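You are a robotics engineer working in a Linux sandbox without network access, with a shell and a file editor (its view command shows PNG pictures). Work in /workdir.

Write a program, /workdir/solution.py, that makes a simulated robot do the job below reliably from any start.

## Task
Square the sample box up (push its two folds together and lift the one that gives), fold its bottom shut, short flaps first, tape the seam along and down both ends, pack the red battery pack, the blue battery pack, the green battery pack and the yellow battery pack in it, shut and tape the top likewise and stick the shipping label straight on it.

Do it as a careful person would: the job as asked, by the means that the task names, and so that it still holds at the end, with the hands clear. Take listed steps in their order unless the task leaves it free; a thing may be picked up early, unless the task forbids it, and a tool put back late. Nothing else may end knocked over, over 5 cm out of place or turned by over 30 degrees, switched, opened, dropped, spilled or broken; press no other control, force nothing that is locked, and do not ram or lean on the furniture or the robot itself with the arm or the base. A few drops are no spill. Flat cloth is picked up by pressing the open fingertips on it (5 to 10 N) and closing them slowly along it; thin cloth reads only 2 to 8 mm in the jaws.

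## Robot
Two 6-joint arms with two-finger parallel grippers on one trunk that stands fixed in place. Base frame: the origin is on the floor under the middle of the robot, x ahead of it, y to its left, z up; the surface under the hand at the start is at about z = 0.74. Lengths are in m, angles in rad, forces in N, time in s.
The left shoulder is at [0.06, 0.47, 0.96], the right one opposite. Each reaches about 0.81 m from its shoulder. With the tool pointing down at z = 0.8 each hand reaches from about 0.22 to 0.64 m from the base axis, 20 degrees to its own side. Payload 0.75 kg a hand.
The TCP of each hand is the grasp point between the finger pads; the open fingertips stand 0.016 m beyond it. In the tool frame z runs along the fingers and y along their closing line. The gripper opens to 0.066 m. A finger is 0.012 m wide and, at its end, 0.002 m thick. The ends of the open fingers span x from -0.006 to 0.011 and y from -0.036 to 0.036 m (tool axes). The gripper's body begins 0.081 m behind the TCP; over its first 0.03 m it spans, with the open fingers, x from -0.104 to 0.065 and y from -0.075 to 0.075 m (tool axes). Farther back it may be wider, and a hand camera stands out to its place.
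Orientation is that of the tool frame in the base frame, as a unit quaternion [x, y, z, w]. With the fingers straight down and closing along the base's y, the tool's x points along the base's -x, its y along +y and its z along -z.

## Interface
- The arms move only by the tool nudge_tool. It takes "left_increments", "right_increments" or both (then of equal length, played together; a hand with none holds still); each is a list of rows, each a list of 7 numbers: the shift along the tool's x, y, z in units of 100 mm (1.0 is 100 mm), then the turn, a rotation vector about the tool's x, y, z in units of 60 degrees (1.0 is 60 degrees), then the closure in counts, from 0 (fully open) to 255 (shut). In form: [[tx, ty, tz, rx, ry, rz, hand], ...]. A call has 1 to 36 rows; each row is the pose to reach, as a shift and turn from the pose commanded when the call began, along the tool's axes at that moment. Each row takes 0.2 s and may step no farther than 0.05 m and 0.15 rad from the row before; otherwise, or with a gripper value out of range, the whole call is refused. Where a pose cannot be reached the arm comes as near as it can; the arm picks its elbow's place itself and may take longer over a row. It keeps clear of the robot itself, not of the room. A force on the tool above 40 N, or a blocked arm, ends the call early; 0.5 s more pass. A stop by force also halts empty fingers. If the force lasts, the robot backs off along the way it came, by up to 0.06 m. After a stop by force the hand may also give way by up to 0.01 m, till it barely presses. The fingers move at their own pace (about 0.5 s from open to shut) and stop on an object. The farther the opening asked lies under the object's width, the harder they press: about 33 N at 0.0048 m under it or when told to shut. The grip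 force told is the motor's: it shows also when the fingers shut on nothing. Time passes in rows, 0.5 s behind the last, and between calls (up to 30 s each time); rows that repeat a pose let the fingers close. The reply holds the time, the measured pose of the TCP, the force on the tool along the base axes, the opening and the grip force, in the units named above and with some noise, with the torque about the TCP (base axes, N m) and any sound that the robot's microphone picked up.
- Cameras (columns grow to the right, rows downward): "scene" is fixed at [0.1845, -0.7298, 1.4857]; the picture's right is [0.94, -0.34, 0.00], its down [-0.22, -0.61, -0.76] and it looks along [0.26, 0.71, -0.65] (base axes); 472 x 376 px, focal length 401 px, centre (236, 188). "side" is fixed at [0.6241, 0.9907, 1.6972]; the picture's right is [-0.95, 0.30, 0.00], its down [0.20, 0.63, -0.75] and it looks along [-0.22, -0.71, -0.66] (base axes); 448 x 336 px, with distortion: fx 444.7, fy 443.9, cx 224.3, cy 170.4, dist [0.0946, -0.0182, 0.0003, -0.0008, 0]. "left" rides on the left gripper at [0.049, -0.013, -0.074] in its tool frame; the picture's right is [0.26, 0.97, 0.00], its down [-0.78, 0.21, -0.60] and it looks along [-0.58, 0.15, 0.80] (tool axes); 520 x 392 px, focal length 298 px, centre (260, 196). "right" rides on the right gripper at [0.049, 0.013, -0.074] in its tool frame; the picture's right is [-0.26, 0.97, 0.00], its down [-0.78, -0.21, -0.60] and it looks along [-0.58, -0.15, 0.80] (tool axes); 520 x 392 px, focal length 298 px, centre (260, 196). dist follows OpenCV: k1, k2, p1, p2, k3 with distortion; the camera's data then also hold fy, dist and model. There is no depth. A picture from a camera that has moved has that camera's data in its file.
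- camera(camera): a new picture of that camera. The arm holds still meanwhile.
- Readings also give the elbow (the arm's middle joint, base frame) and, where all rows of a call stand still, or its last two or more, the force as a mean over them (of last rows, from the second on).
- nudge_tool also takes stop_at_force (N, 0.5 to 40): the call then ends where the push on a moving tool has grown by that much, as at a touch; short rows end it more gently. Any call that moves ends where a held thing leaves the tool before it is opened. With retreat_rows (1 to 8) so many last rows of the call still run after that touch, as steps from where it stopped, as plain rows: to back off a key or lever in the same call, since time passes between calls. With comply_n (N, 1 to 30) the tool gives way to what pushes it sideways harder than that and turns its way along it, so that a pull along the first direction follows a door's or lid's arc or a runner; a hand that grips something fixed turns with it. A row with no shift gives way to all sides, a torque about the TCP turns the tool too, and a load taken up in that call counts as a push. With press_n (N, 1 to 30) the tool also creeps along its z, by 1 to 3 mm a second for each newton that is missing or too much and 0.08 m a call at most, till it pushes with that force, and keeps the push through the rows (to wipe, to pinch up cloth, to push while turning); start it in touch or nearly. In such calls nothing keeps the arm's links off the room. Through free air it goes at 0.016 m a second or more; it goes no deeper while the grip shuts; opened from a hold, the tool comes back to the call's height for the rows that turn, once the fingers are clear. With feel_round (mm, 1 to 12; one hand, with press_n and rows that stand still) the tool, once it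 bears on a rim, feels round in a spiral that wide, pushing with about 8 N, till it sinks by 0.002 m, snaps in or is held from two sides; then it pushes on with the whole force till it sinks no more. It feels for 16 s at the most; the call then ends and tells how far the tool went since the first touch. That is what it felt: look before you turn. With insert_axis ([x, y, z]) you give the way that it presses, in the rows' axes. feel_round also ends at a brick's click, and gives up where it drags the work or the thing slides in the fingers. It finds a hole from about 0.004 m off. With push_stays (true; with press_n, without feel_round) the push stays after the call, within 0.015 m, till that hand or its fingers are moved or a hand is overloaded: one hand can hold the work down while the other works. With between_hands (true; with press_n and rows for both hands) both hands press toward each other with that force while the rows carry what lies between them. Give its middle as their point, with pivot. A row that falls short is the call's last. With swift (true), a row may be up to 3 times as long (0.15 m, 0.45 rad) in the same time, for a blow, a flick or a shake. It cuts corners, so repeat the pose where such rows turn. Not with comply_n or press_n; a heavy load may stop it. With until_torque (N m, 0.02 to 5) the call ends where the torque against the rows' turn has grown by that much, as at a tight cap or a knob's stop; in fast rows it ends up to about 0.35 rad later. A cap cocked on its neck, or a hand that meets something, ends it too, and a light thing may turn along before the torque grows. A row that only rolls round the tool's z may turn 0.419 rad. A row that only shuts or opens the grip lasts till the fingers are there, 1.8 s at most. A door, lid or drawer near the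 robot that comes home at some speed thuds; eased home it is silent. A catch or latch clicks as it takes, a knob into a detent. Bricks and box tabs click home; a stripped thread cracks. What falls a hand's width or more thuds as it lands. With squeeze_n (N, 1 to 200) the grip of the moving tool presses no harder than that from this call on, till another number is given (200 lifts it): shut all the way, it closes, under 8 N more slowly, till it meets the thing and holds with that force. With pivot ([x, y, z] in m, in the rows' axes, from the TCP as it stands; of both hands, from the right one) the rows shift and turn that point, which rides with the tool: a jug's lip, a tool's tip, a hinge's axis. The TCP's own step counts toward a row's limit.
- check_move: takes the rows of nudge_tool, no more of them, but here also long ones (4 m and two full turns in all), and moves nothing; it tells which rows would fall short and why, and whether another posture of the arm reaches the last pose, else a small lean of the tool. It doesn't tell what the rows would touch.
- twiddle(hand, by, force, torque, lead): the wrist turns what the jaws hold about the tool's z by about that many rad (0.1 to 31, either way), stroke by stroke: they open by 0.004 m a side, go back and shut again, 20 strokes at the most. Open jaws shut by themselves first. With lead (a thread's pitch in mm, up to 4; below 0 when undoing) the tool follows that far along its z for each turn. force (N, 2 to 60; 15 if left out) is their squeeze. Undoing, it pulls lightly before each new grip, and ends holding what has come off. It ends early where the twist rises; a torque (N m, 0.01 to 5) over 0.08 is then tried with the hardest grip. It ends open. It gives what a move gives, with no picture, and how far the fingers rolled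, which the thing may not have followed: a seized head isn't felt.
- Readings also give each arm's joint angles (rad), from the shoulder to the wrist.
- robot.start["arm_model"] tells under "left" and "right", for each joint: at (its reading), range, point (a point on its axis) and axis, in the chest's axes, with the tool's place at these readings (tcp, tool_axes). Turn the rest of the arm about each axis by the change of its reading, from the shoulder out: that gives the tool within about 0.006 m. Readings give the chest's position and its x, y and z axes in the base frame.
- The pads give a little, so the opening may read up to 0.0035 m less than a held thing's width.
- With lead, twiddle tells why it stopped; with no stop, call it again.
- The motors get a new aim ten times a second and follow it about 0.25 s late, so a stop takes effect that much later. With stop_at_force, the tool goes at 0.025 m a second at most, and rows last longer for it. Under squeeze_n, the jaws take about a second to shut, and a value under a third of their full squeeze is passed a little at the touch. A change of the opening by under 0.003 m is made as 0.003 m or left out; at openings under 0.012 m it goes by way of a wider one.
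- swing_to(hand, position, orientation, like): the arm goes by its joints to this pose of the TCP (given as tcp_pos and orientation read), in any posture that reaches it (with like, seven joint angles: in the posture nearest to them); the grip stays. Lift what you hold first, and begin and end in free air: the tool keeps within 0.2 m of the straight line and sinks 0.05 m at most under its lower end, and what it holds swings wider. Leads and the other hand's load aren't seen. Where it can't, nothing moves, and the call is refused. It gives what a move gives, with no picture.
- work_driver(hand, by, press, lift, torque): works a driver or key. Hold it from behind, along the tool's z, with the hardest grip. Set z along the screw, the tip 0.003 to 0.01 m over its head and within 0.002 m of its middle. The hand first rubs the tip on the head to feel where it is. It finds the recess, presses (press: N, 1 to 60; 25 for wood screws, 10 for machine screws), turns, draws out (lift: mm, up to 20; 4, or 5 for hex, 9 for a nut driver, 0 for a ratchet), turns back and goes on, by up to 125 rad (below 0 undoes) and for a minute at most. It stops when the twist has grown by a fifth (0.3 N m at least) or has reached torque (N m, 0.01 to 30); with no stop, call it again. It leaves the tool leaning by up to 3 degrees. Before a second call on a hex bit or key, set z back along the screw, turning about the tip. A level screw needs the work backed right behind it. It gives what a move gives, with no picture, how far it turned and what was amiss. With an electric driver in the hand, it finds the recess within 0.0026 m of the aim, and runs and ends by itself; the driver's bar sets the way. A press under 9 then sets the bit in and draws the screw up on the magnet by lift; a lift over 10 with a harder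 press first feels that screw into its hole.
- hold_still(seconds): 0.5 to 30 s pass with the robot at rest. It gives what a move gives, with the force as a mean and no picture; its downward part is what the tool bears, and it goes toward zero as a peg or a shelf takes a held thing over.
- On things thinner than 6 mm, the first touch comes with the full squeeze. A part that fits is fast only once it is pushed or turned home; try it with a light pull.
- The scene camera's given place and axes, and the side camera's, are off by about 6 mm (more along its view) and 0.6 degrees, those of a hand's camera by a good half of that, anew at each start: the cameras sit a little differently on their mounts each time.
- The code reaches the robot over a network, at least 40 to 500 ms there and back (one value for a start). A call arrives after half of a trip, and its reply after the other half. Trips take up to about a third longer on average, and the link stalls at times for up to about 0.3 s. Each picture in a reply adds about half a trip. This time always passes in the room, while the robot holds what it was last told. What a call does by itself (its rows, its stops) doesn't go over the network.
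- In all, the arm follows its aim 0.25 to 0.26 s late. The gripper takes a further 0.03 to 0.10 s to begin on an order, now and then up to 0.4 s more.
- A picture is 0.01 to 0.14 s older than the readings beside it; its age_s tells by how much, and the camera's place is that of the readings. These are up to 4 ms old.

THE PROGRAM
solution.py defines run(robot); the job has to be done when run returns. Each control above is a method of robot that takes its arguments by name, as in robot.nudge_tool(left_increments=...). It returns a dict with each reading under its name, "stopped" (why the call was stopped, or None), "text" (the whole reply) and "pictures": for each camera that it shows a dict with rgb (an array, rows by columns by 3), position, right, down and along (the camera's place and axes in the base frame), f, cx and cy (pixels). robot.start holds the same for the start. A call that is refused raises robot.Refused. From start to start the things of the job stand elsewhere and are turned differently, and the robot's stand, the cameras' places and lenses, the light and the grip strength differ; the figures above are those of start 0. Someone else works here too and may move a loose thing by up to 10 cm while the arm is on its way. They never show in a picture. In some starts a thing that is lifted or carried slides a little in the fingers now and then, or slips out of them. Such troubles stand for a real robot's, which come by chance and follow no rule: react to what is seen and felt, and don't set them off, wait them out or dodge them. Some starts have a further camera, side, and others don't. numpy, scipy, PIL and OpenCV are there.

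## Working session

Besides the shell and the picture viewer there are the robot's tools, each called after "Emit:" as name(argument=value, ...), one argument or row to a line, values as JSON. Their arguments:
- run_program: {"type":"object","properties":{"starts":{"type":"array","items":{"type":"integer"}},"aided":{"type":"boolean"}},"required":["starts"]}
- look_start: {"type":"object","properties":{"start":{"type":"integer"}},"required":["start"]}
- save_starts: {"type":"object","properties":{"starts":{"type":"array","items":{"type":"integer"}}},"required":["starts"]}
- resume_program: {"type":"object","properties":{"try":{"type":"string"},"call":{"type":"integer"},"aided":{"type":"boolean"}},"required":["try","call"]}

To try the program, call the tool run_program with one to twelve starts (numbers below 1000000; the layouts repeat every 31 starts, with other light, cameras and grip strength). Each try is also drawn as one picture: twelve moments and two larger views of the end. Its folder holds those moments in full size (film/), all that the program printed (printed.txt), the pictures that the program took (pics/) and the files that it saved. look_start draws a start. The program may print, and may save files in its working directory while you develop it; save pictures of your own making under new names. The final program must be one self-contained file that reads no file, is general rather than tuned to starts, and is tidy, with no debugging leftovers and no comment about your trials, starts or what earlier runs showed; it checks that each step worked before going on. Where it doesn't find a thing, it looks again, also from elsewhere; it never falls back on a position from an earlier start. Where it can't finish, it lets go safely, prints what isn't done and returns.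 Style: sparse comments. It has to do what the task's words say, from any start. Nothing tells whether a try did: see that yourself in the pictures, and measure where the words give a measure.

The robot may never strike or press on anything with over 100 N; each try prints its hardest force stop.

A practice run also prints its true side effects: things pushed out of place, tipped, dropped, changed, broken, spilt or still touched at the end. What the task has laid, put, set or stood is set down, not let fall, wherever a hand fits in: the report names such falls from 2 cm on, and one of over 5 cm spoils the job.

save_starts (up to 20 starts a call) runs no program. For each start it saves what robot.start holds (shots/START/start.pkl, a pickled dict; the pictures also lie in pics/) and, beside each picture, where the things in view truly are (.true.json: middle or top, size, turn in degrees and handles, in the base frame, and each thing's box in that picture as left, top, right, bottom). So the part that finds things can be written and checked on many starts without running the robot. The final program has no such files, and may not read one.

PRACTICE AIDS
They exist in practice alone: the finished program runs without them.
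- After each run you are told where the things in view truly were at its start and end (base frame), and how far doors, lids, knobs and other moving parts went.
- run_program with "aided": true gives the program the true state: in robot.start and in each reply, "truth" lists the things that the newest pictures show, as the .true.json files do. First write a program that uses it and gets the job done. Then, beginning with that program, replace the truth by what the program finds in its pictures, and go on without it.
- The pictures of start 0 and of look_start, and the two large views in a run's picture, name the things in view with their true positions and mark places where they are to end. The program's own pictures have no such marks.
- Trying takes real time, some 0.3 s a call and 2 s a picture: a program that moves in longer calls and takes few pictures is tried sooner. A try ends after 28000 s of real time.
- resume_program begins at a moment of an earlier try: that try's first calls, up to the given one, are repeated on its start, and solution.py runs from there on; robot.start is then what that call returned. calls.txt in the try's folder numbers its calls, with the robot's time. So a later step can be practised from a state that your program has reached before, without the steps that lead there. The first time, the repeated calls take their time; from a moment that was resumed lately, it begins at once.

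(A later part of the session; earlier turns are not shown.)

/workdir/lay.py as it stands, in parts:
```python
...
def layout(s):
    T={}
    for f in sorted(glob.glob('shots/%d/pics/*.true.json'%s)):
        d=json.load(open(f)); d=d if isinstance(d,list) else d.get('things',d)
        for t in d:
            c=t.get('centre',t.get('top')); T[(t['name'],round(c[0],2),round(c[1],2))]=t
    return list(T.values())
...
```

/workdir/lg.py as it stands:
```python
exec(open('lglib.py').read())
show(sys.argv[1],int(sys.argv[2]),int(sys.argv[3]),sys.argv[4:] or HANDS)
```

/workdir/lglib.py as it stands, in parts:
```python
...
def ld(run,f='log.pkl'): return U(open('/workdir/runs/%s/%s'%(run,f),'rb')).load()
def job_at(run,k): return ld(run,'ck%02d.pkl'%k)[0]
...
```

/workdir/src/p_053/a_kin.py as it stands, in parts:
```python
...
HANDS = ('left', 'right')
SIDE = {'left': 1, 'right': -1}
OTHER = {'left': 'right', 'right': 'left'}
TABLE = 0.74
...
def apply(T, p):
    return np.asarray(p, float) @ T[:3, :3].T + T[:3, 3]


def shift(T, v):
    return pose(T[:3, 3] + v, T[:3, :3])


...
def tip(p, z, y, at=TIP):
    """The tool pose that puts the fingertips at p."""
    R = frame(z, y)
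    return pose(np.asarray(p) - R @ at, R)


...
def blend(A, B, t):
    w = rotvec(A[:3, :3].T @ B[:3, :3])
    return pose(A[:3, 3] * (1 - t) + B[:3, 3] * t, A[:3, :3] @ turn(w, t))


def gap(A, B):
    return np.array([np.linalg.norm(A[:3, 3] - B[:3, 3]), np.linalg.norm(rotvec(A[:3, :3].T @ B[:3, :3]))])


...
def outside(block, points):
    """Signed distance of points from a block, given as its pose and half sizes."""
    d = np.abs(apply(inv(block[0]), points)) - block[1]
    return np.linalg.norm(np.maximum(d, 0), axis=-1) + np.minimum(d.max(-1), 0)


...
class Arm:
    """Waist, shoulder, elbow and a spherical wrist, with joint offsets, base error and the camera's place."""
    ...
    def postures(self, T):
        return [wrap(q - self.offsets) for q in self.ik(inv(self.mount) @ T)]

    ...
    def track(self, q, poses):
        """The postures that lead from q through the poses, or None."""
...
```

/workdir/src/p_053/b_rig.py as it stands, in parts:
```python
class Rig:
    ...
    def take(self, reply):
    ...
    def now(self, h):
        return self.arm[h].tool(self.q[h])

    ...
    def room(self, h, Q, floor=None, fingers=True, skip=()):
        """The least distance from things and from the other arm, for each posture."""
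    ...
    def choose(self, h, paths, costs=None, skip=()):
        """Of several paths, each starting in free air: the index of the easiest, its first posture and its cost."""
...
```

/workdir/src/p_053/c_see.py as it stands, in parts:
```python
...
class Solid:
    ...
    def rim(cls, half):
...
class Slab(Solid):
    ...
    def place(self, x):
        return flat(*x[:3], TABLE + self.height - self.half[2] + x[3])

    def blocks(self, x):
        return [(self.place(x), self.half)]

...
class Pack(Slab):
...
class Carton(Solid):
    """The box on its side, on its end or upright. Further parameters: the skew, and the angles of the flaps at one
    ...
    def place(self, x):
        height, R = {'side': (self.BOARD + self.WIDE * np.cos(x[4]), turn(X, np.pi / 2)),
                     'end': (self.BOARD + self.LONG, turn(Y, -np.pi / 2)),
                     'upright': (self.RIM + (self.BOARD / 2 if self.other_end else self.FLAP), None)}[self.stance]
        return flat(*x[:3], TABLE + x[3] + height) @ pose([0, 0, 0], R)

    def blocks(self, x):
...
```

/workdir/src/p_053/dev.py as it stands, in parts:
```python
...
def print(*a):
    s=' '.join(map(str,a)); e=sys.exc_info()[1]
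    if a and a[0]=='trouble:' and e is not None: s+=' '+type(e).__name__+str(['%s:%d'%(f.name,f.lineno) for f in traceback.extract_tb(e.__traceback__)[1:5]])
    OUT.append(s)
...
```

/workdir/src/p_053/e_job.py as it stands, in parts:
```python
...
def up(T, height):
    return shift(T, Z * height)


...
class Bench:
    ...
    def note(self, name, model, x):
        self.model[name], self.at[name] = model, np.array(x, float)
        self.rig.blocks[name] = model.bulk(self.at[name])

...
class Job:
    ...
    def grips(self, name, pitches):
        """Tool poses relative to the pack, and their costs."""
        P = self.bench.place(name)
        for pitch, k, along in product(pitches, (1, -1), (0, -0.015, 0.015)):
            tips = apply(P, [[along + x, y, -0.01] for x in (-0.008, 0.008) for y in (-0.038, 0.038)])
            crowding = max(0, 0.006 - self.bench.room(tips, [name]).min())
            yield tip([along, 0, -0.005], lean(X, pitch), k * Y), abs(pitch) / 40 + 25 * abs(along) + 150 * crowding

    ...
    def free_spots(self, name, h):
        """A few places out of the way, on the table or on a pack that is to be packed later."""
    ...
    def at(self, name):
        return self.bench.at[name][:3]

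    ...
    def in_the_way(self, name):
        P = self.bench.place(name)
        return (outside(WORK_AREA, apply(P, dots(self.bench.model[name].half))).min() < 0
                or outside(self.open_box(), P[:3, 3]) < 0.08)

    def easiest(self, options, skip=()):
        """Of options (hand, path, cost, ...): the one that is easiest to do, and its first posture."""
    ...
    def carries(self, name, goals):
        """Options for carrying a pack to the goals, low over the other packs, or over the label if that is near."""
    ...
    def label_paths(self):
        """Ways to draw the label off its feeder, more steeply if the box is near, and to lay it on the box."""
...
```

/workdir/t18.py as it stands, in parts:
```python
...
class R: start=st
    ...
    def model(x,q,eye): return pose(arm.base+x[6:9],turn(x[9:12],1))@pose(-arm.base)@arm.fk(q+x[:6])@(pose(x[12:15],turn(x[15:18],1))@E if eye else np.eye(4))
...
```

```bash
cd /workdir; awk '/^== 14/,0' runs/053_start24/out.txt | cut -c1-170 | head -50; echo; awk '/^== 3/,0' runs/053_start29/out.txt | cut -c1-200 | head -12; head -12 runs/053_start29/out.txt | cut -c1-150
```

```text
== 14 pack the red battery pack [479] t=1095
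  [485] box k=0 looks=1 share 0.70 at 365.7 -15.7 1.7 -0.6 -2.2 -38.5 -40.4 0.3 -0.9 | err 0.7 0.2 -0.1 -0.6 0.4 2.4 2.2 0.3 -1.2
  [491] red k=0 looks=1 share 0.93 at 312.3 360.1 0.5 -0.2 | err 0.4 0.6 -0.4 -0.2
  [496] near red True share 1.00 moved 0.4 -0.6 0.1 -0.1
== 15 pack the blue battery pack [514] t=1159
  [520] box k=0 looks=1 share 0.74 at 365.8 -18.3 1.6 -0.3 -2.4 -38.3 -42.7 0.1 -0.3 | err 0.2 -0.2 -0.1 -0.4 0.0 2.3 -0.1 0.1 -0.6
  [526] blue k=0 looks=1 share 0.99 at 300.7 199.6 0.6 -0.8 | err 0.2 0.1 -0.3 -0.8
  [534] near blue False share 0.21 moved -0.4 -0.0 -0.4 0.0
  [541] blue k=0 looks=1 share 0.88 at 314.1 122.1 1.2 -0.5 | err -0.2 -0.4 0.4 -0.5
  [549] near blue True share 1.00 moved 0.6 -0.8 -0.3 -0.2
  [558] blue k=0 looks=1 share 0.88 at 301.4 139.9 0.1 -0.8 | err 0.0 -0.7 0.2 -0.8
  [565] near blue True share 0.97 moved -0.0 -0.9 -0.1 0.1
  [574] blue k=0 looks=1 share 0.83 at 301.2 157.6 -1.3 -0.8 | err -0.2 0.1 -0.2 -0.8
  [580] near blue True share 0.97 moved -0.6 0.7 -0.1 -0.1
trouble: the blue pack cannot be packed Trouble['pack:1452']
  [593] box k=0 looks=1 share 0.75 at 365.9 -18.0 1.6 -0.6 -2.5 -38.2 -42.7 0.2 -0.3 | err 0.4 0.1 -0.0 -0.6 -0.1 2.4 -0.1 0.2 -0.6
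  [599] box k=0 looks=1 share 0.73 at 366.2 -18.1 1.6 -1.0 -2.4 -38.4 -40.5 -0.2 -0.6 | err 0.6 0.0 -0.0 -1.0 0.1 2.2 2.1 -0.2 -0.9
  [605] blue k=0 looks=1 share 0.98 at 320.6 148.3 -0.2 -0.8 | err 0.2 -0.2 -0.1 -0.8
  [613] near blue True share 0.94 moved 0.2 -1.1 -0.2 -0.2
  [625] blue k=0 looks=1 share 0.94 at 335.4 126.3 0.7 -0.6 | err 0.1 -0.2 -0.2 -0.6
  [633] near blue True share 0.97 moved 0.3 -0.8 -0.1 -0.0
  [645] blue k=0 looks=1 share 0.90 at 351.9 139.3 0.2 -0.2 | err -0.4 -0.1 0.3 -0.2
  [653] near blue True share 0.91 moved 0.3 -0.7 -0.1 -0.3
  [665] blue k=0 looks=1 share 0.96 at 369.8 127.7 0.5 -0.3 | err 0.4 -0.7 -0.3 -0.3
  [670] near blue True share 0.97 moved 0.2 -0.9 -0.2 -0.2
trouble: the blue pack cannot be packed Trouble['pack:1452']
  [686] box k=0 looks=1 share 0.74 at 365.8 -18.1 1.6 -0.4 -2.5 -38.2 -42.7 0.0 -0.4 | err 0.3 -0.0 -0.1 -0.4 -0.0 2.4 -0.1 0.0 -0.7
  [695] box k=0 looks=1 share 0.73 at 366.0 -17.9 1.7 -0.6 -2.4 -38.3 -40.6 -0.1 -0.4 | err 0.4 0.2 0.0 -0.6 0.0 2.3 2.0 -0.1 -0.7
  [701] blue k=0 looks=1 share 0.97 at 390.7 126.4 0.4 -0.4 | err 0.3 0.1 0.6 -0.4
  [709] near blue True share 0.97 moved -0.2 -1.0 -0.2 -0.0
  [721] blue k=0 looks=1 share 0.95 at 410.6 119.3 0.3 -0.3 | err 0.3 -0.0 0.4 -0.3
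  [729] near blue True share 0.97 moved -0.0 -0.4 -0.1 -0.2
  [741] blue k=0 looks=1 share 1.00 at 386.4 119.2 -0.8 -0.3 | err 0.1 -0.1 0.4 -0.3
  [746] near blue True share 1.00 moved 0.1 -0.7 -0.1 -0.2
  [758] blue k=0 looks=1 share 0.92 at 392.8 138.0 -0.8 -0.1 | err 0.4 -0.4 -0.6 -0.1
  [766] near blue True share 0.84 moved 0.2 -0.5 -0.1 -0.3
trouble: the blue pack cannot be packed Trouble['pack:1452']
  [779] box k=0 looks=1 share 0.77 at 365.9 -17.9 1.6 -0.7 -2.4 -38.2 -42.7 0.1 -0.4 | err 0.4 0.2 -0.0 -0.7 0.0 2.4 -0.1 0.1 -0.7
  [785] box k=0 looks=1 share 0.75 at 366.1 -18.1 1.6 -0.8 -2.4 -38.2 -42.8 -0.0 -0.5 | err 0.5 0.0 -0.0 -0.8 -0.0 2.4 -0.2 -0.0 -0.8
  [791] blue k=0 looks=1 share 0.86 at 413.5 145.2 -1.3 -0.8 | err 0.1 -0.1 -0.2 -0.8
  [799] near blue True share 1.00 moved 0.2 -0.9 0.1 0.0
  [811] blue k=0 looks=1 share 0.97 at 399.9 127.3 -1.2 -0.7 | err -0.5 0.0 -0.0 -0.7
  [819] near blue True share 0.97 moved 0.5 -0.7 -0.3 -0.0
  [831] blue k=0 looks=1 share 0.98 at 382.6 128.9 -0.8 -0.4 | err 0.2 -0.4 0.3 -0.4
  [839] near blue True share 0.90 moved -0.1 -0.5 -0.1 -0.2
  [848] blue k=0 looks=1 share 0.82 at 403.7 135.3 -0.7 -0.6 | err 0.3 -0.0 -0.6 -0.6
  [853] near blue True share 0.97 moved 0.1 -0.7 -0.1 -0.1
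trouble: the blue pack cannot be packed Trouble['pack:1452']
FAILED Trouble('four attempts have failed') [('attempt', 1202)]

== 3 fetch the far packs [185] t=362
  [191] green k=0 looks=1 share 0.94 at 603.3 -19.4 79.8 -1.9 | err 0.2 0.3 0.2 -1.9
trouble: the green is out of reach Trouble['tidy:1419', 'set_aside:1407', 'drag:1475']
  [201] box k=0 looks=1 share 0.47 at 375.8 -156.0 -91.7 1.4 87.9 -0.1 -0.0 0.0 -0.1 | err -0.7 1.0 0.0 1.4 -0.1 -0.1 -0.0 0.0 -0.1
  [207] green k=0 looks=1 share 0.97 at 603.7 -19.0 79.8 -2.6 | err 0.6 0.7 0.2 -2.6
trouble: the green is out of reach Trouble['tidy:1419', 'set_aside:1407', 'drag:1475']
  [217] box k=0 looks=1 share 0.47 at 375.7 -155.9 -91.7 1.0 87.9 -0.1 -0.0 0.0 -0.1 | err -0.8 1.1 -0.0 1.1 -0.1 -0.1 -0.0 0.0 -0.1
  [223] green k=0 looks=1 share 0.97 at 604.0 -19.0 79.8 -2.9 | err 0.9 0.6 0.3 -2.9
trouble: the green is out of reach Trouble['tidy:1419', 'set_aside:1407', 'drag:1475']
  [233] box k=0 looks=1 share 0.44 at 375.9 -155.9 -91.8 1.0 87.9 -0.1 -0.1 0.0 -0.1 | err -0.6 1.1 -0.0 1.0 -0.1 -0.1 -0.1 0.0 -0.1
  [239] green k=0 looks=1 share 0.95 at 604.1 -19.2 79.8 -3.2 | err 1.1 0.5 0.3 -3.2
trouble: the green is out of reach Trouble['tidy:1419', 'set_aside:1407', 'drag:1475']
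== 0 find the things [0] t=0
  gauge [7.8 4.3 0. ] 0.59
  box share 0.53 at 415.2 -186.1 -89.3 0.9 | err 0.4 -0.5 0.2 0.9
  gun share 0.77 at 457.1 -492.2 10.6 -0.2 | err 0.1 -1.0 -0.0 -0.2
  label share 0.74 at 616.3 126.2 0.5 0.4 | err -0.3 -0.2 -0.1 0.2
  red share 0.93 at 401.0 76.3 -22.0 -0.5 | err -0.1 0.0 -0.6 -0.5
  blue share 0.90 at 336.1 174.2 -2.5 -0.1 | err 0.0 0.6 -0.1 -0.1
  green share 0.87 at 603.1 -19.5 79.8 -0.5 | err -0.0 0.1 0.3 -0.5
  yellow share 0.82 at 481.3 180.4 4.5 0.1 | err 0.2 0.3 -0.1 0.1
== 1 clear the place for the box [70] t=133
  [76] yellow k=0 looks=1 share 0.80 at 481.2 180.2 4.5 -0.0 | err 0.1 0.1 -0.1 -0.0
  [83] near yellow True share 0.97 moved 0.0 -0.1 0.0 -0.1
```

```bash
cd /workdir; cat > t46.py <<'E'
exec(open('lglib.py').read())
job=job_at('053_start24',15); b=job.bench; rig=job.rig
for n in b.at: print(n,b.at[n][:4].round(3),getattr(b.model[n],'height',None))
print({k:len(v) for k,v in rig.blocks.items()})
L,F=ld('053_start24')
for f in F:
    if f['name']=='blue' and f['k']!='near' and f['n']>500:
        b.note('blue',f['guesses'][f['k']][0],f['x']); name='blue'; bench=b
        top,a,bb=job.rim(); model=Pack(name,Carton.BOARD+Pack.THICK*2); x=np.r_[top[:2],np.arctan2(bb[1],bb[0])]
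        out_=[]
        for h,k,(Lg,cost) in product(HANDS,(1,-1),job.grips(name,[0])):
            A=bench.place(name)@Lg; D=tip(np.r_[top[:2],TABLE+model.height-0.015],-Z,k*a)
            over=[up(shift(D,bb*SIDE[h]*y),z-D[2,3]) for y,z in ((0.07,0.935),(0,0.875))]
            out=up(shift(A,(rig.arm[h].base-A[:3,3])*[0.08,0.08,0]),0.925-A[2,3])
            path=[up(A,0.08),up(A,0.035),A,up(A,0.05),out,*over,up(D,0.008),D]
            arm=rig.arm[h]
            if h=='right' or abs(Lg[0,3])>0.01: continue
            for q in arm.postures(path[0]):
                P=path[:1]+[blend(A_,B_,t) for A_,B_ in zip(path,path[1:]) for t in np.linspace(0,1,2+int(gap(A_,B_)[1]/0.5))[1:]]
                Q=arm.track(q,P)
                if Q is None: out_.append('x'); continue
                air=rig.room(h,Q[0],skip=['right'])[0]; body=rig.room(h,Q,TABLE+0.01,False,(name,'right')); lab=rig.room(h,Q,0,True,{*rig.blocks}-{'label'}|{name,*HANDS}).min()
                out_.append('air %.3f body %.3f@%d lab %.3f'%(air,body.min(),body.argmin(),lab))
        print(f['n'],f['x'].round(3),out_)
E
python3 t46.py 2>&1 | cut -c1-400 | head -20
```

```text
box [ 0.366 -0.016  0.029 -0.001] None
gun [ 0.463 -0.484  0.137 -0.   ] 0.05
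label [0.611 0.177 0.083 0.   ] 0.075
red [ 0.366 -0.016  1.6    0.   ] 0.0236
blue [ 0.301  0.2    0.011 -0.   ] 0.02
green [ 0.309  0.28  -0.01  -0.001] 0.02
yellow [ 0.49   0.23  -0.259  0.   ] 0.02
{'platform': 1, 'back row': 2, 'box': 13, 'gun': 2, 'label': 2, 'red': 0, 'blue': 1, 'green': 1, 'yellow': 1}
526 [ 0.301  0.2    0.011 -0.001] ['air 0.026 body 0.012@11 lab 0.152', 'x', 'air 0.026 body 0.012@11 lab 0.186', 'x', 'air 0.026 body 0.010@11 lab 0.152', 'x', 'x', 'x']
541 [ 0.314  0.122  0.021 -0.001] ['air -0.014 body -0.022@2 lab 0.146', 'x', 'air -0.014 body -0.022@2 lab 0.179', 'x', 'air -0.014 body -0.022@2 lab 0.146', 'x', 'x', 'x']
558 [ 0.301  0.14   0.001 -0.001] ['air -0.018 body -0.014@2 lab 0.156', 'x', 'air -0.018 body -0.014@2 lab 0.188', 'x', 'air -0.018 body -0.014@2 lab 0.156', 'x', 'x', 'x']
574 [ 0.301  0.158 -0.023 -0.001] ['air -0.015 body -0.022@1 lab 0.155', 'x', 'air -0.015 body -0.022@1 lab 0.188', 'x', 'air -0.015 body -0.022@1 lab 0.155', 'x', 'x', 'x']
605 [ 0.321  0.148 -0.004 -0.001] ['air -0.023 body -0.020@1 lab 0.138', 'x', 'air -0.023 body -0.020@1 lab 0.170', 'x', 'air -0.023 body -0.020@1 lab 0.138', 'x', 'x', 'x']
625 [ 0.335  0.126  0.012 -0.001] ['air -0.011 body -0.024@2 lab 0.126', 'x', 'air -0.011 body -0.024@2 lab 0.158', 'x', 'air -0.011 body -0.024@2 lab 0.126', 'x', 'x', 'x']
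645 [ 0.352  0.139  0.003 -0.   ] ['air -0.016 body -0.016@2 lab 0.110', 'x', 'air -0.016 body -0.016@2 lab 0.141', 'x', 'air -0.016 body -0.016@2 lab 0.110', 'x', 'x', 'x']
665 [ 0.37   0.128  0.009 -0.   ] ['air -0.011 body -0.024@2 lab 0.095', 'x', 'air -0.011 body -0.024@2 lab 0.124', 'x', 'air -0.011 body -0.024@2 lab 0.095', 'x', 'x', 'x']
701 [ 0.391  0.126  0.007 -0.   ] ['air -0.013 body -0.023@2 lab 0.078', 'x', 'air -0.013 body -0.023@2 lab 0.104', 'x', 'air -0.013 body -0.023@2 lab 0.078', 'x', 'x', 'x']
721 [ 0.411  0.119  0.005 -0.   ] ['air -0.015 body -0.026@1 lab 0.064', 'x', 'air -0.015 body -0.026@1 lab 0.086', 'x', 'air -0.015 body -0.026@1 lab 0.064', 'x', 'x', 'x']
741 [ 0.386  0.119 -0.014 -0.   ] ['air -0.015 body -0.026@1 lab 0.083', 'x', 'air -0.015 body -0.025@1 lab 0.109', 'x', 'air -0.015 body -0.026@1 lab 0.083', 'x', 'x', 'x']
758 [ 0.393  0.138 -0.013 -0.   ] ['air -0.014 body -0.018@2 lab 0.076', 'x', 'air -0.014 body -0.018@2 lab 0.102', 'x', 'air -0.014 body -0.018@2 lab 0.076', 'x', 'x', 'x']
```

```bash
cd /workdir; cat > t46.py <<'E'
exec(open('lglib.py').read())
job=job_at('053_start24',15); b=job.bench; rig=job.rig; name='blue'
for x in ([0.314,0.122,0.021,0],[0.37,0.128,0,0],[0.411,0.119,0,0]):
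    b.note(name,Pack(name),x)
    goals=[(h,*s) for h in HANDS for s in job.free_spots(name,h)]
    print(x,job.in_the_way(name))
    for g in goals:
        t=time.time(); o,q=job.easiest(list(job.carries(name,[g])),[name]); print('  ',g[0],round(g[1],3),g[2].round(2),g[3],None if not o else round(o[2],2),'%.1fs'%(time.time()-t))
job=job_at('053_start29',3); b=job.bench; rig=job.rig; name='green'
for n in b.at: print(n,b.at[n][:4].round(3),getattr(b.model[n],'height',None))
goals=[(h,*s) for h in HANDS for s in job.free_spots(name,h)]
print([(g[0],g[2].round(2)) for g in goals])
E
python3 t46.py 2>&1 | cut -c1-600 | head -60
```

```text
[0.314, 0.122, 0.021, 0] True
   left 0.08 [0.3 0.2 0. ] 0.02 None 0.2s
   left 0.15 [0.32 0.21 0.  ] 0.02 None 0.2s
   left 0.155 [0.36 0.21 0.52] 0.02 None 0.2s
   left 0.17 [0.38 0.22 1.05] 0.02 None 0.2s
   left 0.5 [ 0.31  0.28 -0.01] 0.04 None 0.2s
   left 0.5 [ 0.49  0.23 -0.26] 0.04 None 0.2s
   right 0.405 [ 0.55 -0.2   1.57] 0.02 None 0.1s
   right 0.429 [ 0.55 -0.23  1.57] 0.02 None 0.1s
   right 0.446 [ 0.57 -0.24  1.57] 0.02 None 0.1s
   right 0.452 [ 0.58 -0.24  1.57] 0.02 None 0.1s
[0.37, 0.128, 0, 0] True
   left 0.101 [0.3 0.2 0. ] 0.02 None 0.2s
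   left 0.146 [0.36 0.21 0.  ] 0.02 None 0.2s
   left 0.154 [0.33 0.21 0.  ] 0.02 None 0.2s
   left 0.175 [0.29 0.21 0.  ] 0.02 None 0.2s
   left 0.5 [ 0.31  0.28 -0.01] 0.04 None 0.2s
   left 0.5 [ 0.49  0.23 -0.26] 0.04 None 0.2s
   right 0.38 [ 0.55 -0.2  -1.57] 0.02 None 0.1s
   right 0.404 [ 0.57 -0.22 -1.57] 0.02 None 0.1s
   right 0.421 [ 0.57 -0.24 -1.57] 0.02 None 0.1s
   right 0.426 [ 0.58 -0.24 -1.57] 0.02 None 0.1s
[0.411, 0.119, 0, 0] True
   left 0.138 [0.3 0.2 0. ] 0.02 None 0.2s
   left 0.165 [0.35 0.21 0.52] 0.02 None 0.2s
   left 0.188 [0.29 0.2  0.  ] 0.02 None 0.2s
   left 0.212 [0.29 0.21 0.  ] 0.02 None 0.2s
   left 0.5 [ 0.31  0.28 -0.01] 0.04 None 0.2s
   left 0.5 [ 0.49  0.23 -0.26] 0.04 None 0.2s
   right 0.354 [ 0.55 -0.2  -1.57] 0.02 None 0.1s
   right 0.377 [ 0.57 -0.22 -1.57] 0.02 None 0.1s
   right 0.395 [ 0.57 -0.24 -1.57] 0.02 None 0.1s
   right 0.4 [ 0.57 -0.22 -1.05] 0.02 None 0.1s
box [ 0.376 -0.16  -1.599  0.002] 0.011
gun [ 0.457 -0.492  0.184 -0.   ] 0.05
label [0.616 0.126 0.008 0.   ] 0.075
red [ 0.279  0.2   -1.573 -0.   ] 0.02
blue [ 0.302  0.358 -0.005 -0.001] 0.02
green [ 0.603 -0.02   1.394 -0.   ] 0.02
yellow [ 0.338  0.269  1.572 -0.   ] 0.02
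[('left', array([0.34, 0.27, 1.57])), ('right', array([ 0.56, -0.2 ,  1.57])), ('right', array([ 0.55, -0.22,  1.57])), ('right', array([ 0.58, -0.24,  2.09])), ('right', array([ 0.55, -0.24,  1.57]))]
```

```bash
cd /workdir; awk '/^== 22/,0' runs/053_start17/out.txt | cut -c1-200 | head -30; cat > t47.py <<'E'
exec(open('lglib.py').read())
for run in sys.argv[1:]:
    job=job_at(run,22); b=job.bench; rig=job.rig
    print(run,'label',b.at['label'].round(3),'box',b.at['box'][:3].round(3))
    O=job.label_paths(); names=list(product(HANDS,(1,-1),(65,55,45,35),(0,12,24))); rows=[]
    for o,nm in zip(O,names):
        try: k,q,c=rig.choose(o[0],[o[1]],[o[2]],('label',OTHER[o[0]]))
        except Trouble: continue
        room=[min((outside(bl,apply(T,Arm.BODY[:,:3]))-Arm.BODY[:,3]).min() for bl in rig.blocks['box']) for T in o[1]]
        rows.append((c,nm,np.round(np.array(room)*1000).astype(int).tolist()))
    for r in sorted(rows)[:6]: print('   %.2f'%r[0],r[1],r[2])
E
python3 t47.py 053_start17 053_start18 053_start21 053_start22 053_start19 2>&1 | cut -c1-200 | head -60
```

```text
== 22 stick the label on [833] t=1668
  [836] label k=0 looks=1 share 1.00 at 628.9 100.8 2.7 2.0 | err -2.0 0.3 0.3 1.8
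   [841] ['stick_label:2108', 'approach:1329'] stopped in row 1 (left hand): the force on the tool passed its limit at 50 N (the readings are from after the stop); the commanded pose is now the measur
trouble: stopped in row 1 (left hand): the force on the tool passed its limit at 50 N (the readings are from after the stop); the commanded pose is now the measured one Trouble['stick_label:2108', 'ap
  [852] box k=0 looks=1 share 0.55 at 374.8 -19.4 -2.4 -1.1 -2.4 90.0 90.0 90.0 90.0 | err 0.3 -0.0 -0.2 -1.1 -0.1 -0.2 -0.3 0.0 -0.0
  [855] label k=0 looks=1 share 0.99 at 628.5 101.3 2.7 3.5 | err -2.4 0.8 0.3 3.3
  [863] near label False share 0.66 moved -8.3 -0.6 0.3 -0.4
  [867] label k=0 looks=1 share 0.99 at 628.2 101.2 2.7 4.0 | err -2.7 0.7 0.3 3.7
  [872] near label False share 0.50 moved -9.2 -0.5 0.2 -0.3
  [876] label k=0 looks=1 share 0.97 at 628.1 101.4 2.6 4.3 | err -2.8 1.0 0.2 4.0
  [884] near label False share 0.48 moved -10.3 -0.7 0.2 -0.3
trouble: the label is not where it was seen Trouble['stick_label:2111']
  [895] box k=0 looks=1 share 0.55 at 374.9 -19.6 -2.3 -1.2 -2.4 90.0 90.0 90.0 90.0 | err 0.5 -0.3 -0.1 -1.2 -0.1 -0.2 -0.3 0.0 -0.0
  [898] label k=0 looks=1 share 0.99 at 628.0 101.4 2.7 4.5 | err -2.9 0.9 0.3 4.2
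  [904] near label False share 0.50 moved -10.0 -0.8 0.2 -0.3
  [908] label k=0 looks=1 share 0.97 at 627.9 101.3 2.6 4.2 | err -3.0 0.9 0.2 4.0
  [916] near label False share 0.50 moved -9.8 -0.5 0.3 -0.3
  [920] label k=0 looks=1 share 0.97 at 627.8 101.5 2.6 4.4 | err -3.1 1.0 0.2 4.1
  [926] near label False share 0.55 moved -9.4 4.6 0.0 -0.4
trouble: the label is not where it was seen Trouble['stick_label:2111']
  [937] box k=0 looks=1 share 0.59 at 374.8 -19.4 -2.3 -1.0 -2.4 90.0 90.0 90.0 90.0 | err 0.3 -0.1 -0.1 -1.0 -0.1 -0.2 -0.3 -0.0 -0.0
  [940] label k=0 looks=1 share 0.99 at 628.1 101.5 2.7 4.4 | err -2.8 1.0 0.2 4.1
  [948] near label False share 0.48 moved -10.4 -0.6 0.2 -0.3
  [952] label k=0 looks=1 share 0.97 at 628.1 101.5 2.6 4.4 | err -2.8 1.0 0.2 4.2
  [960] near label False share 0.49 moved -10.1 -0.6 0.3 -0.3
  [964] label k=0 looks=1 share 0.97 at 627.9 101.3 2.6 4.3 | err -3.0 0.9 0.2 4.1
  [972] near label False share 0.51 moved -11.4 -0.3 0.3 -0.3
trouble: the label is not where it was seen Trouble['stick_label:2111']
FAILED Trouble('four attempts have failed') [('attempt', 1202)]
053_start17 label [0.629 0.099 0.048 0.001] box [ 0.366 -0.015  0.015]
   3.76 ('left', -1, 65, 0) [22, 5, 6, 6, 6, 17, 70, 76, 42, 26, 12, 8, 21, 38, 83]
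   3.82 ('left', 1, 65, 0) [19, -1, 0, 0, 1, 13, 69, 76, 42, 26, 12, 9, 21, 38, 83]
   4.20 ('left', 1, 65, 12) [42, 22, 11, 22, 24, 31, 77, 76, 41, 25, 10, 6, 19, 36, 82]
   4.24 ('left', 1, 55, 0) [43, 2, 0, 1, 10, 23, 79, 76, 42, 26, 12, 9, 21, 38, 83]
   4.35 ('left', -1, 65, 12) [47, 14, 4, 13, 30, 36, 80, 76, 41, 25, 9, 5, 17, 35, 82]
   4.44 ('left', 1, 45, 0) [68, 18, 6, 11, 21, 33, 88, 76, 42, 26, 12, 9, 21, 38, 83]
053_start18 label [ 0.603  0.049 -0.229 -0.001] box [ 0.369 -0.027  0.004]
   3.07 ('left', 1, 65, 0) [32, 15, 6, 13, 19, 36, 85, 76, 42, 26, 12, 9, 21, 38, 83]
   3.60 ('left', 1, 55, 0) [51, 16, 9, 13, 25, 42, 93, 76, 42, 26, 12, 9, 21, 38, 83]
   4.02 ('left', -1, 65, 0) [36, 12, 1, 12, 25, 41, 88, 76, 42, 26, 12, 8, 21, 38, 83]
   4.13 ('left', 1, 45, 0) [72, 26, 12, 20, 34, 50, 102, 76, 42, 26, 12, 9, 21, 38, 83]
   4.13 ('left', -1, 55, 0) [54, 21, 15, 19, 30, 47, 97, 76, 42, 26, 12, 8, 21, 38, 83]
   4.21 ('left', 1, 65, 12) [58, 24, 12, 23, 42, 57, 100, 76, 41, 25, 10, 6, 19, 36, 82]
053_start21 label [0.616 0.107 0.023 0.001] box [ 0.369 -0.025  0.016]
   2.88 ('left', 1, 65, 0) [35, 22, 11, 22, 23, 31, 78, 76, 42, 26, 11, 8, 21, 37, 82]
   3.44 ('left', 1, 55, 0) [55, 24, 22, 23, 28, 39, 87, 76, 42, 26, 11, 8, 21, 37, 82]
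   3.54 ('left', -1, 65, 0) [40, 14, 4, 14, 29, 36, 81, 76, 42, 26, 11, 8, 21, 37, 82]
   4.02 ('left', 1, 45, 0) [76, 34, 26, 29, 37, 47, 96, 76, 42, 26, 11, 8, 21, 37, 82]
   4.05 ('left', 1, 65, 12) [63, 25, 14, 25, 46, 53, 91, 76, 41, 25, 10, 5, 18, 35, 82]
   4.08 ('left', -1, 55, 0) [58, 30, 21, 29, 34, 43, 90, 76, 42, 26, 11, 8, 21, 37, 82]
053_start22 label [ 0.662  0.113 -0.009  0.   ] box [ 0.371 -0.016  0.066]
   2.78 ('left', 1, 65, 0) [33, 20, 20, 21, 21, 32, 79, 76, 42, 26, 11, 8, 21, 37, 83]
   3.32 ('left', -1, 65, 0) [38, 19, 27, 24, 27, 37, 82, 76, 42, 26, 11, 8, 21, 37, 83]
   3.33 ('left', 1, 55, 0) [53, 21, 27, 21, 26, 39, 88, 76, 42, 26, 11, 8, 21, 37, 83]
   3.89 ('left', 1, 45, 0) [74, 33, 32, 28, 35, 47, 97, 76, 42, 26, 11, 8, 21, 37, 83]
   4.12 ('left', -1, 55, 0) [56, 27, 32, 27, 32, 44, 91, 76, 42, 26, 11, 8, 21, 37, 83]
   4.12 ('left', 1, 65, 12) [61, 24, 14, 24, 45, 54, 93, 76, 41, 25, 10, 5, 18, 36, 82]
053_start19 label [0.598 0.134 0.269 0.   ] box [ 0.37  -0.013  0.016]
   3.61 ('left', 1, 65, 12) [33, 20, 10, 18, 13, 15, 67, 76, 41, 25, 10, 6, 19, 36, 82]
   3.88 ('left', 1, 45, 0) [65, 15, 4, 7, 16, 28, 85, 76, 42, 26, 12, 9, 21, 37, 83]
   4.18 ('left', 1, 55, 12) [52, 22, 22, 18, 19, 24, 77, 76, 41, 25, 10, 6, 19, 36, 82]
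   4.34 ('left', 1, 35, 0) [89, 35, 19, 22, 30, 39, 95, 76, 42, 26, 12, 9, 21, 37, 83]
   4.47 ('left', -1, 55, 0) [40, 1, 4, 1, 5, 17, 75, 76, 42, 26, 12, 8, 21, 37, 83]
   4.79 ('left', 1, 45, 12) [75, 33, 25, 25, 29, 34, 87, 76, 41, 25, 10, 6, 19, 36, 82]
```

```bash
cd /workdir; python3 lg.py 053_start17 836 843 left 2>&1 | cut -c1-220 | head -20; python3 lg.py 053_start17 856 863 left 2>&1 | cut -c1-220 | head; awk '/^== 2 /,/^== 3 /' runs/053_start18/out.txt | cut -c1-190 | head -40
```

```text
838 stick_label:2108,approach:1327 | l at [540 91 885] miss [0 -6 9] rot [-1 -1 0] push [0 0 0] F [2 -3 -2] w 65.4  
839 stick_label:2108,approach:1328 | l at [563 81 866] miss [4 -16 39] rot [-3 -3 -1] push [0 0 0] F [-9 8 21] w 65.4  
840 stick_label:2108,approach:1329 | l at [563 82 865] miss [5 -16 38] rot [-3 -3 -1] push [0 0 0] F [-7 5 33] w 65.4  
841 stick_label:2108,approach:1329 | l at [563 82 866] miss [5 -16 39] rot [-3 -3 0] push [0 0 0] F [-3 2 4] w 65.4 stopped in row 1 (left hand): the force on the tool passed its limit at 50 N (the readings are from afte
842 recover:1209,lift:1221 | l at [522 81 968] miss [1 -1 11] rot [-1 -1 0] push [0 0 0] F [2 -3 -1] w 65.4  
857 stick_label:2108,approach:1327 | l at [538 96 876] miss [-1 -2 -2] rot [0 0 0] push [0 0 0] F [2 -3 -1] w 65.4  
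858 stick_label:2108,approach:1328 | l at [557 98 827] miss [-1 0 -2] rot [0 0 0] push [0 0 0] F [-2 2 2] w 65.4  
859 stick_label:2108,approach:1329 | l at [558 97 827] miss [0 -1 -2] rot [0 0 0] push [0 0 0] F [-2 2 1] w 65.4  
860 stick_label:2108,approach:1329 | l at [558 98 826] miss [1 0 -3] rot [0 0 0] push [0 0 0] F [-2 1 1] w 65.4  
861 stick_label:2108,approach:1329 | l at [559 99 827] miss [1 1 -2] rot [0 0 0] push [0 0 0] F [-1 1 0] w 65.4  
862 stick_label:2108,approach:1330 | l at [559 99 827] miss [1 1 -2] rot [0 0 0] push [0 0 0] F [-1 1 0] w 65.4  
== 2 bring the box to its place [134] t=283
  [141] box k=0 looks=1 share 0.43 at 437.7 -268.0 -59.1 -0.2 88.1 0.0 0.0 0.0 -0.1 | err 1.7 -0.6 0.1 -0.3 0.2 0.0 0.0 nan -0.1
  [149] near box True share 0.35 moved -0.6 0.2 -0.0 0.0
  [159] box k=0 looks=1 share 0.48 at 400.2 -195.7 -59.6 1.2 88.0 0.0 0.0 0.0 -0.1 | err 0.4 -1.9 -0.0 1.1 0.1 0.0 -0.1 nan -0.1
  [166] near box True share 0.37 moved -1.1 0.3 0.2 -0.0
  [176] box k=0 looks=1 share 0.44 at 361.4 -186.5 -70.0 2.2 87.9 0.0 0.0 0.0 -0.1 | err -0.9 -0.4 -0.2 2.2 0.0 0.0 -0.1 nan -0.1
  [183] near box True share 0.35 moved 3.6 1.5 0.0 -0.1
  [193] box k=0 looks=1 share 0.45 at 364.7 -188.7 -71.9 1.7 87.9 0.0 0.0 0.0 -0.1 | err 0.2 -3.5 -0.1 1.7 0.0 0.0 -0.1 nan -0.1
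  [199] near box True share 0.32 moved 2.8 1.8 -0.1 -0.0
  [209] box k=0 looks=1 share 0.42 at 361.8 -184.0 -72.4 2.5 87.9 0.0 0.0 0.0 -0.1 | err -0.9 -0.5 -0.0 2.5 -0.0 0.0 -0.1 nan -0.1
  [216] near box True share 0.34 moved 4.7 1.4 0.0 -0.1
  [226] box k=0 looks=1 share 0.41 at 366.1 -186.4 -74.9 1.7 87.9 0.0 0.0 0.0 -0.1 | err 0.3 -3.0 -0.1 1.7 -0.0 0.0 -0.1 nan -0.1
  [234] near box True share 0.27 moved 1.8 2.8 0.7 -0.1
trouble: the flat box does not come to its place Trouble['bring_box:1556']
  [248] box k=0 looks=1 share 0.38 at 368.1 -181.5 -77.0 2.4 87.8 -0.0 0.0 0.0 -0.1 | err -1.0 -0.3 -0.0 2.4 -0.1 -0.0 -0.1 nan -0.1
  [254] box k=0 looks=1 share 0.39 at 368.2 -181.7 -77.1 2.3 87.8 -0.0 0.0 0.0 -0.1 | err -1.0 -0.5 -0.1 2.3 -0.1 -0.0 -0.1 nan -0.1
  [262] near box True share 0.27 moved 3.7 1.0 0.0 -0.2
  [272] box k=0 looks=1 share 0.39 at 368.0 -184.2 -78.8 2.3 87.7 -0.0 0.0 0.0 -0.1 | err -1.0 -0.2 0.1 2.4 -0.2 -0.0 -0.1 nan -0.1
  [279] near box True share 0.25 moved 2.9 0.8 -0.1 -0.2
  [289] box k=0 looks=1 share 0.40 at 370.1 -184.7 -80.4 2.4 87.7 0.0 0.0 0.0 -0.1 | err -0.6 -0.7 -0.0 2.5 -0.2 0.0 -0.1 nan -0.1
== 3 fetch the far packs [290] t=626
```

```bash
cd /workdir; cat > t48.py <<'E'
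exec(open('lglib.py').read())
run='053_start17'; job=job_at(run,22); rig=job.rig; L,F=ld(run)
for e in L:
    if e['n'] in (837,838,839,857,858):
        if 'left_tcp_pos' not in e['reply']: continue
        rig.take(e['reply']); T=rig.now('left'); c=apply(T,Arm.BODY[:,:3])
        room=np.min([outside(bl,c)-Arm.BODY[:,3] for bl in rig.blocks['box']],0)
        print(e['n'],'x',T[:3,0].round(2),'q',rig.q['left'].round(2),'goal',e['goal']['left'].round(2),(room*1000).round(), len(e['args'].get('left_increments',[])))
        if e['n']==839: print((c*1000).round())
E
python3 t48.py 2>&1 | cut -c1-220; ls runs/053_start17/film | head -20
```

```text
837 x [-0.75  0.63 -0.19] q [ 0.57  0.85  0.6   0.08  1.49 -0.06] goal [ 0.57  0.85  0.62  0.07  1.48 -0.05] [187. 239. 203. 207. 240. 258. 238. 288.] 0
838 x [-0.05  1.   -0.02] q [ 0.92  0.7   1.49 -1.47  0.84  0.55] goal [ 0.92  0.71  1.5  -1.48  0.84  0.55] [ 25. 123.  64.  91.  80.  84.  77.  97.] 14
839 x [-0.03  1.   -0.05] q [ 0.9   0.8   1.41 -1.57  0.82  0.64] goal [ 0.89  0.84  1.44 -1.55  0.82  0.64] [  0. 102.  40.  68.  58.  63.  52.  69.] 3
[[447.  74. 854.]
 [488.  81. 956.]
 [460.  77. 908.]
 [461. 123. 904.]
 [447.  27. 916.]
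 [444.  -6. 919.]
 [418.  77. 925.]
 [362.  76. 947.]]
857 x [-0.05  1.   -0.  ] q [ 0.92  0.71  1.51 -1.47  0.84  0.55] goal [ 0.92  0.7   1.51 -1.48  0.84  0.55] [ 20. 115.  57.  88.  71.  74.  70.  90.] 14
858 x [-0.05  1.   -0.  ] q [ 0.89  0.84  1.44 -1.56  0.82  0.65] goal [ 0.89  0.83  1.44 -1.55  0.82  0.64] [ 1. 70. 13. 57. 22. 26. 24. 42.] 3
00_0s.png
01_59s.png
02_102s.png
03_197s.png
04_278s.png
05_459s.png
06_639s.png
07_937s.png
08_1099s.png
09_1358s.png
10_1591s.png
11_1898s.png
```

```bash
cd /workdir; for f in runs/05[0-3]_*/out.txt runs/04[4-9]_*/out.txt; do s=$(awk '/^== 2 /,/^== 3 /' $f | grep "box k=" | awk '{printf "(%d %d %d) ",$8,$9,$10}'); [ -n "$s" ] && echo "$(echo $f | cut -d/ -f2) $s"; done | cut -c1-220; cat > t49.py <<'E'
exec(open('off.py').read()); exec(open('lay.py').read().split("if __name__")[0])
print([(S,round(t['yaw'])) for S in range(31) for t in layout(S) if t['name']=='sample box'])
E
python3 t49.py
```

```text
050_start0 (430 -170 -71) (384 -132 -85) 
050_start2 (459 -156 -76) (382 -127 -82) 
050_start4 (393 -235 -63) (368 -187 -74) 
050_start8 (409 -192 -90) (377 -170 -90) 
051_start0 (429 -171 -71) (380 -131 -84) 
051_start1 (326 -260 -83) (363 -184 -73) 
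051_start11 (309 -231 -92) (366 -189 -88) 
051_start12 (437 -376 -65) (366 -187 -94) 
051_start5 (476 -157 -97) (376 -132 -91) 
051_start6 (395 -242 -92) (382 -185 -96) 
051_start7 (343 -227 -81) (377 -178 -96) 
051_start9 (449 -193 -90) (373 -162 -89) 
052_start0 (429 -171 -71) (385 -134 -85) 
052_start11 (310 -231 -92) (373 -183 -87) 
052_start14 (494 -266 -101) (366 -185 -94) 
052_start15 (501 -267 -79) (397 -188 -73) (376 -187 -82) 
052_start16 (554 -255 -86) (392 -185 -77) (381 -186 -79) 
052_start17 (411 -138 -86) (377 -138 -86) 
052_start22 (453 -196 -90) (384 -172 -93) 
052_start23 (418 -293 -84) (378 -181 -92) 
052_start5 (476 -157 -97) (389 -132 -88) (374 -127 -89) 
053_start13 (373 -367 -105) (378 -174 -82) 
053_start17 (411 -138 -86) (386 -141 -87) 
053_start18 (437 -268 -59) (400 -195 -59) (361 -186 -70) (364 -188 -71) (361 -184 -72) (366 -186 -74) (368 -181 -77) (368 -181 -77) (368 -184 -78) (370 -184 -80) 
053_start19 (455 -213 -88) (379 -184 -85) 
053_start21 (387 -257 -116) (384 -175 -98) 
053_start22 (454 -194 -90) (378 -167 -86) 
053_start24 (453 -162 -67) (377 -159 -82) 
053_start26 (379 -261 -103) (375 -183 -83) 
053_start28 (543 -239 -84) (387 -165 -74) 
053_start29 (414 -184 -89) (375 -160 -91) 
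045_start0 (429 -170 -71) (370 -122 -86) 
045_start4 (393 -234 -63) (364 -187 -75) (367 -186 -77) (375 -183 -80) (377 -184 -81) (378 -184 -81) 
045_start8 (408 -192 -90) (373 -162 -88) 
046_start0 (429 -168 -71) (381 -129 -79) 
046_start4 (393 -235 -63) (369 -187 -77) 
046_start8 (409 -192 -90) (382 -170 -88) 
[(0, -71), (1, -83), (2, -77), (3, -94), (4, -64), (5, -98), (6, -93), (7, -81), (8, -90), (9, -90), (11, -93), (12, -65), (13, -105), (14, -102), (15, -79), (17, -87), (18, -59), (19, -88), (20, -76), (22, -90), (23, -85), (24, -67), (25, -68), (26, -103), (27, -90), (28, -84), (29, -90)]
```

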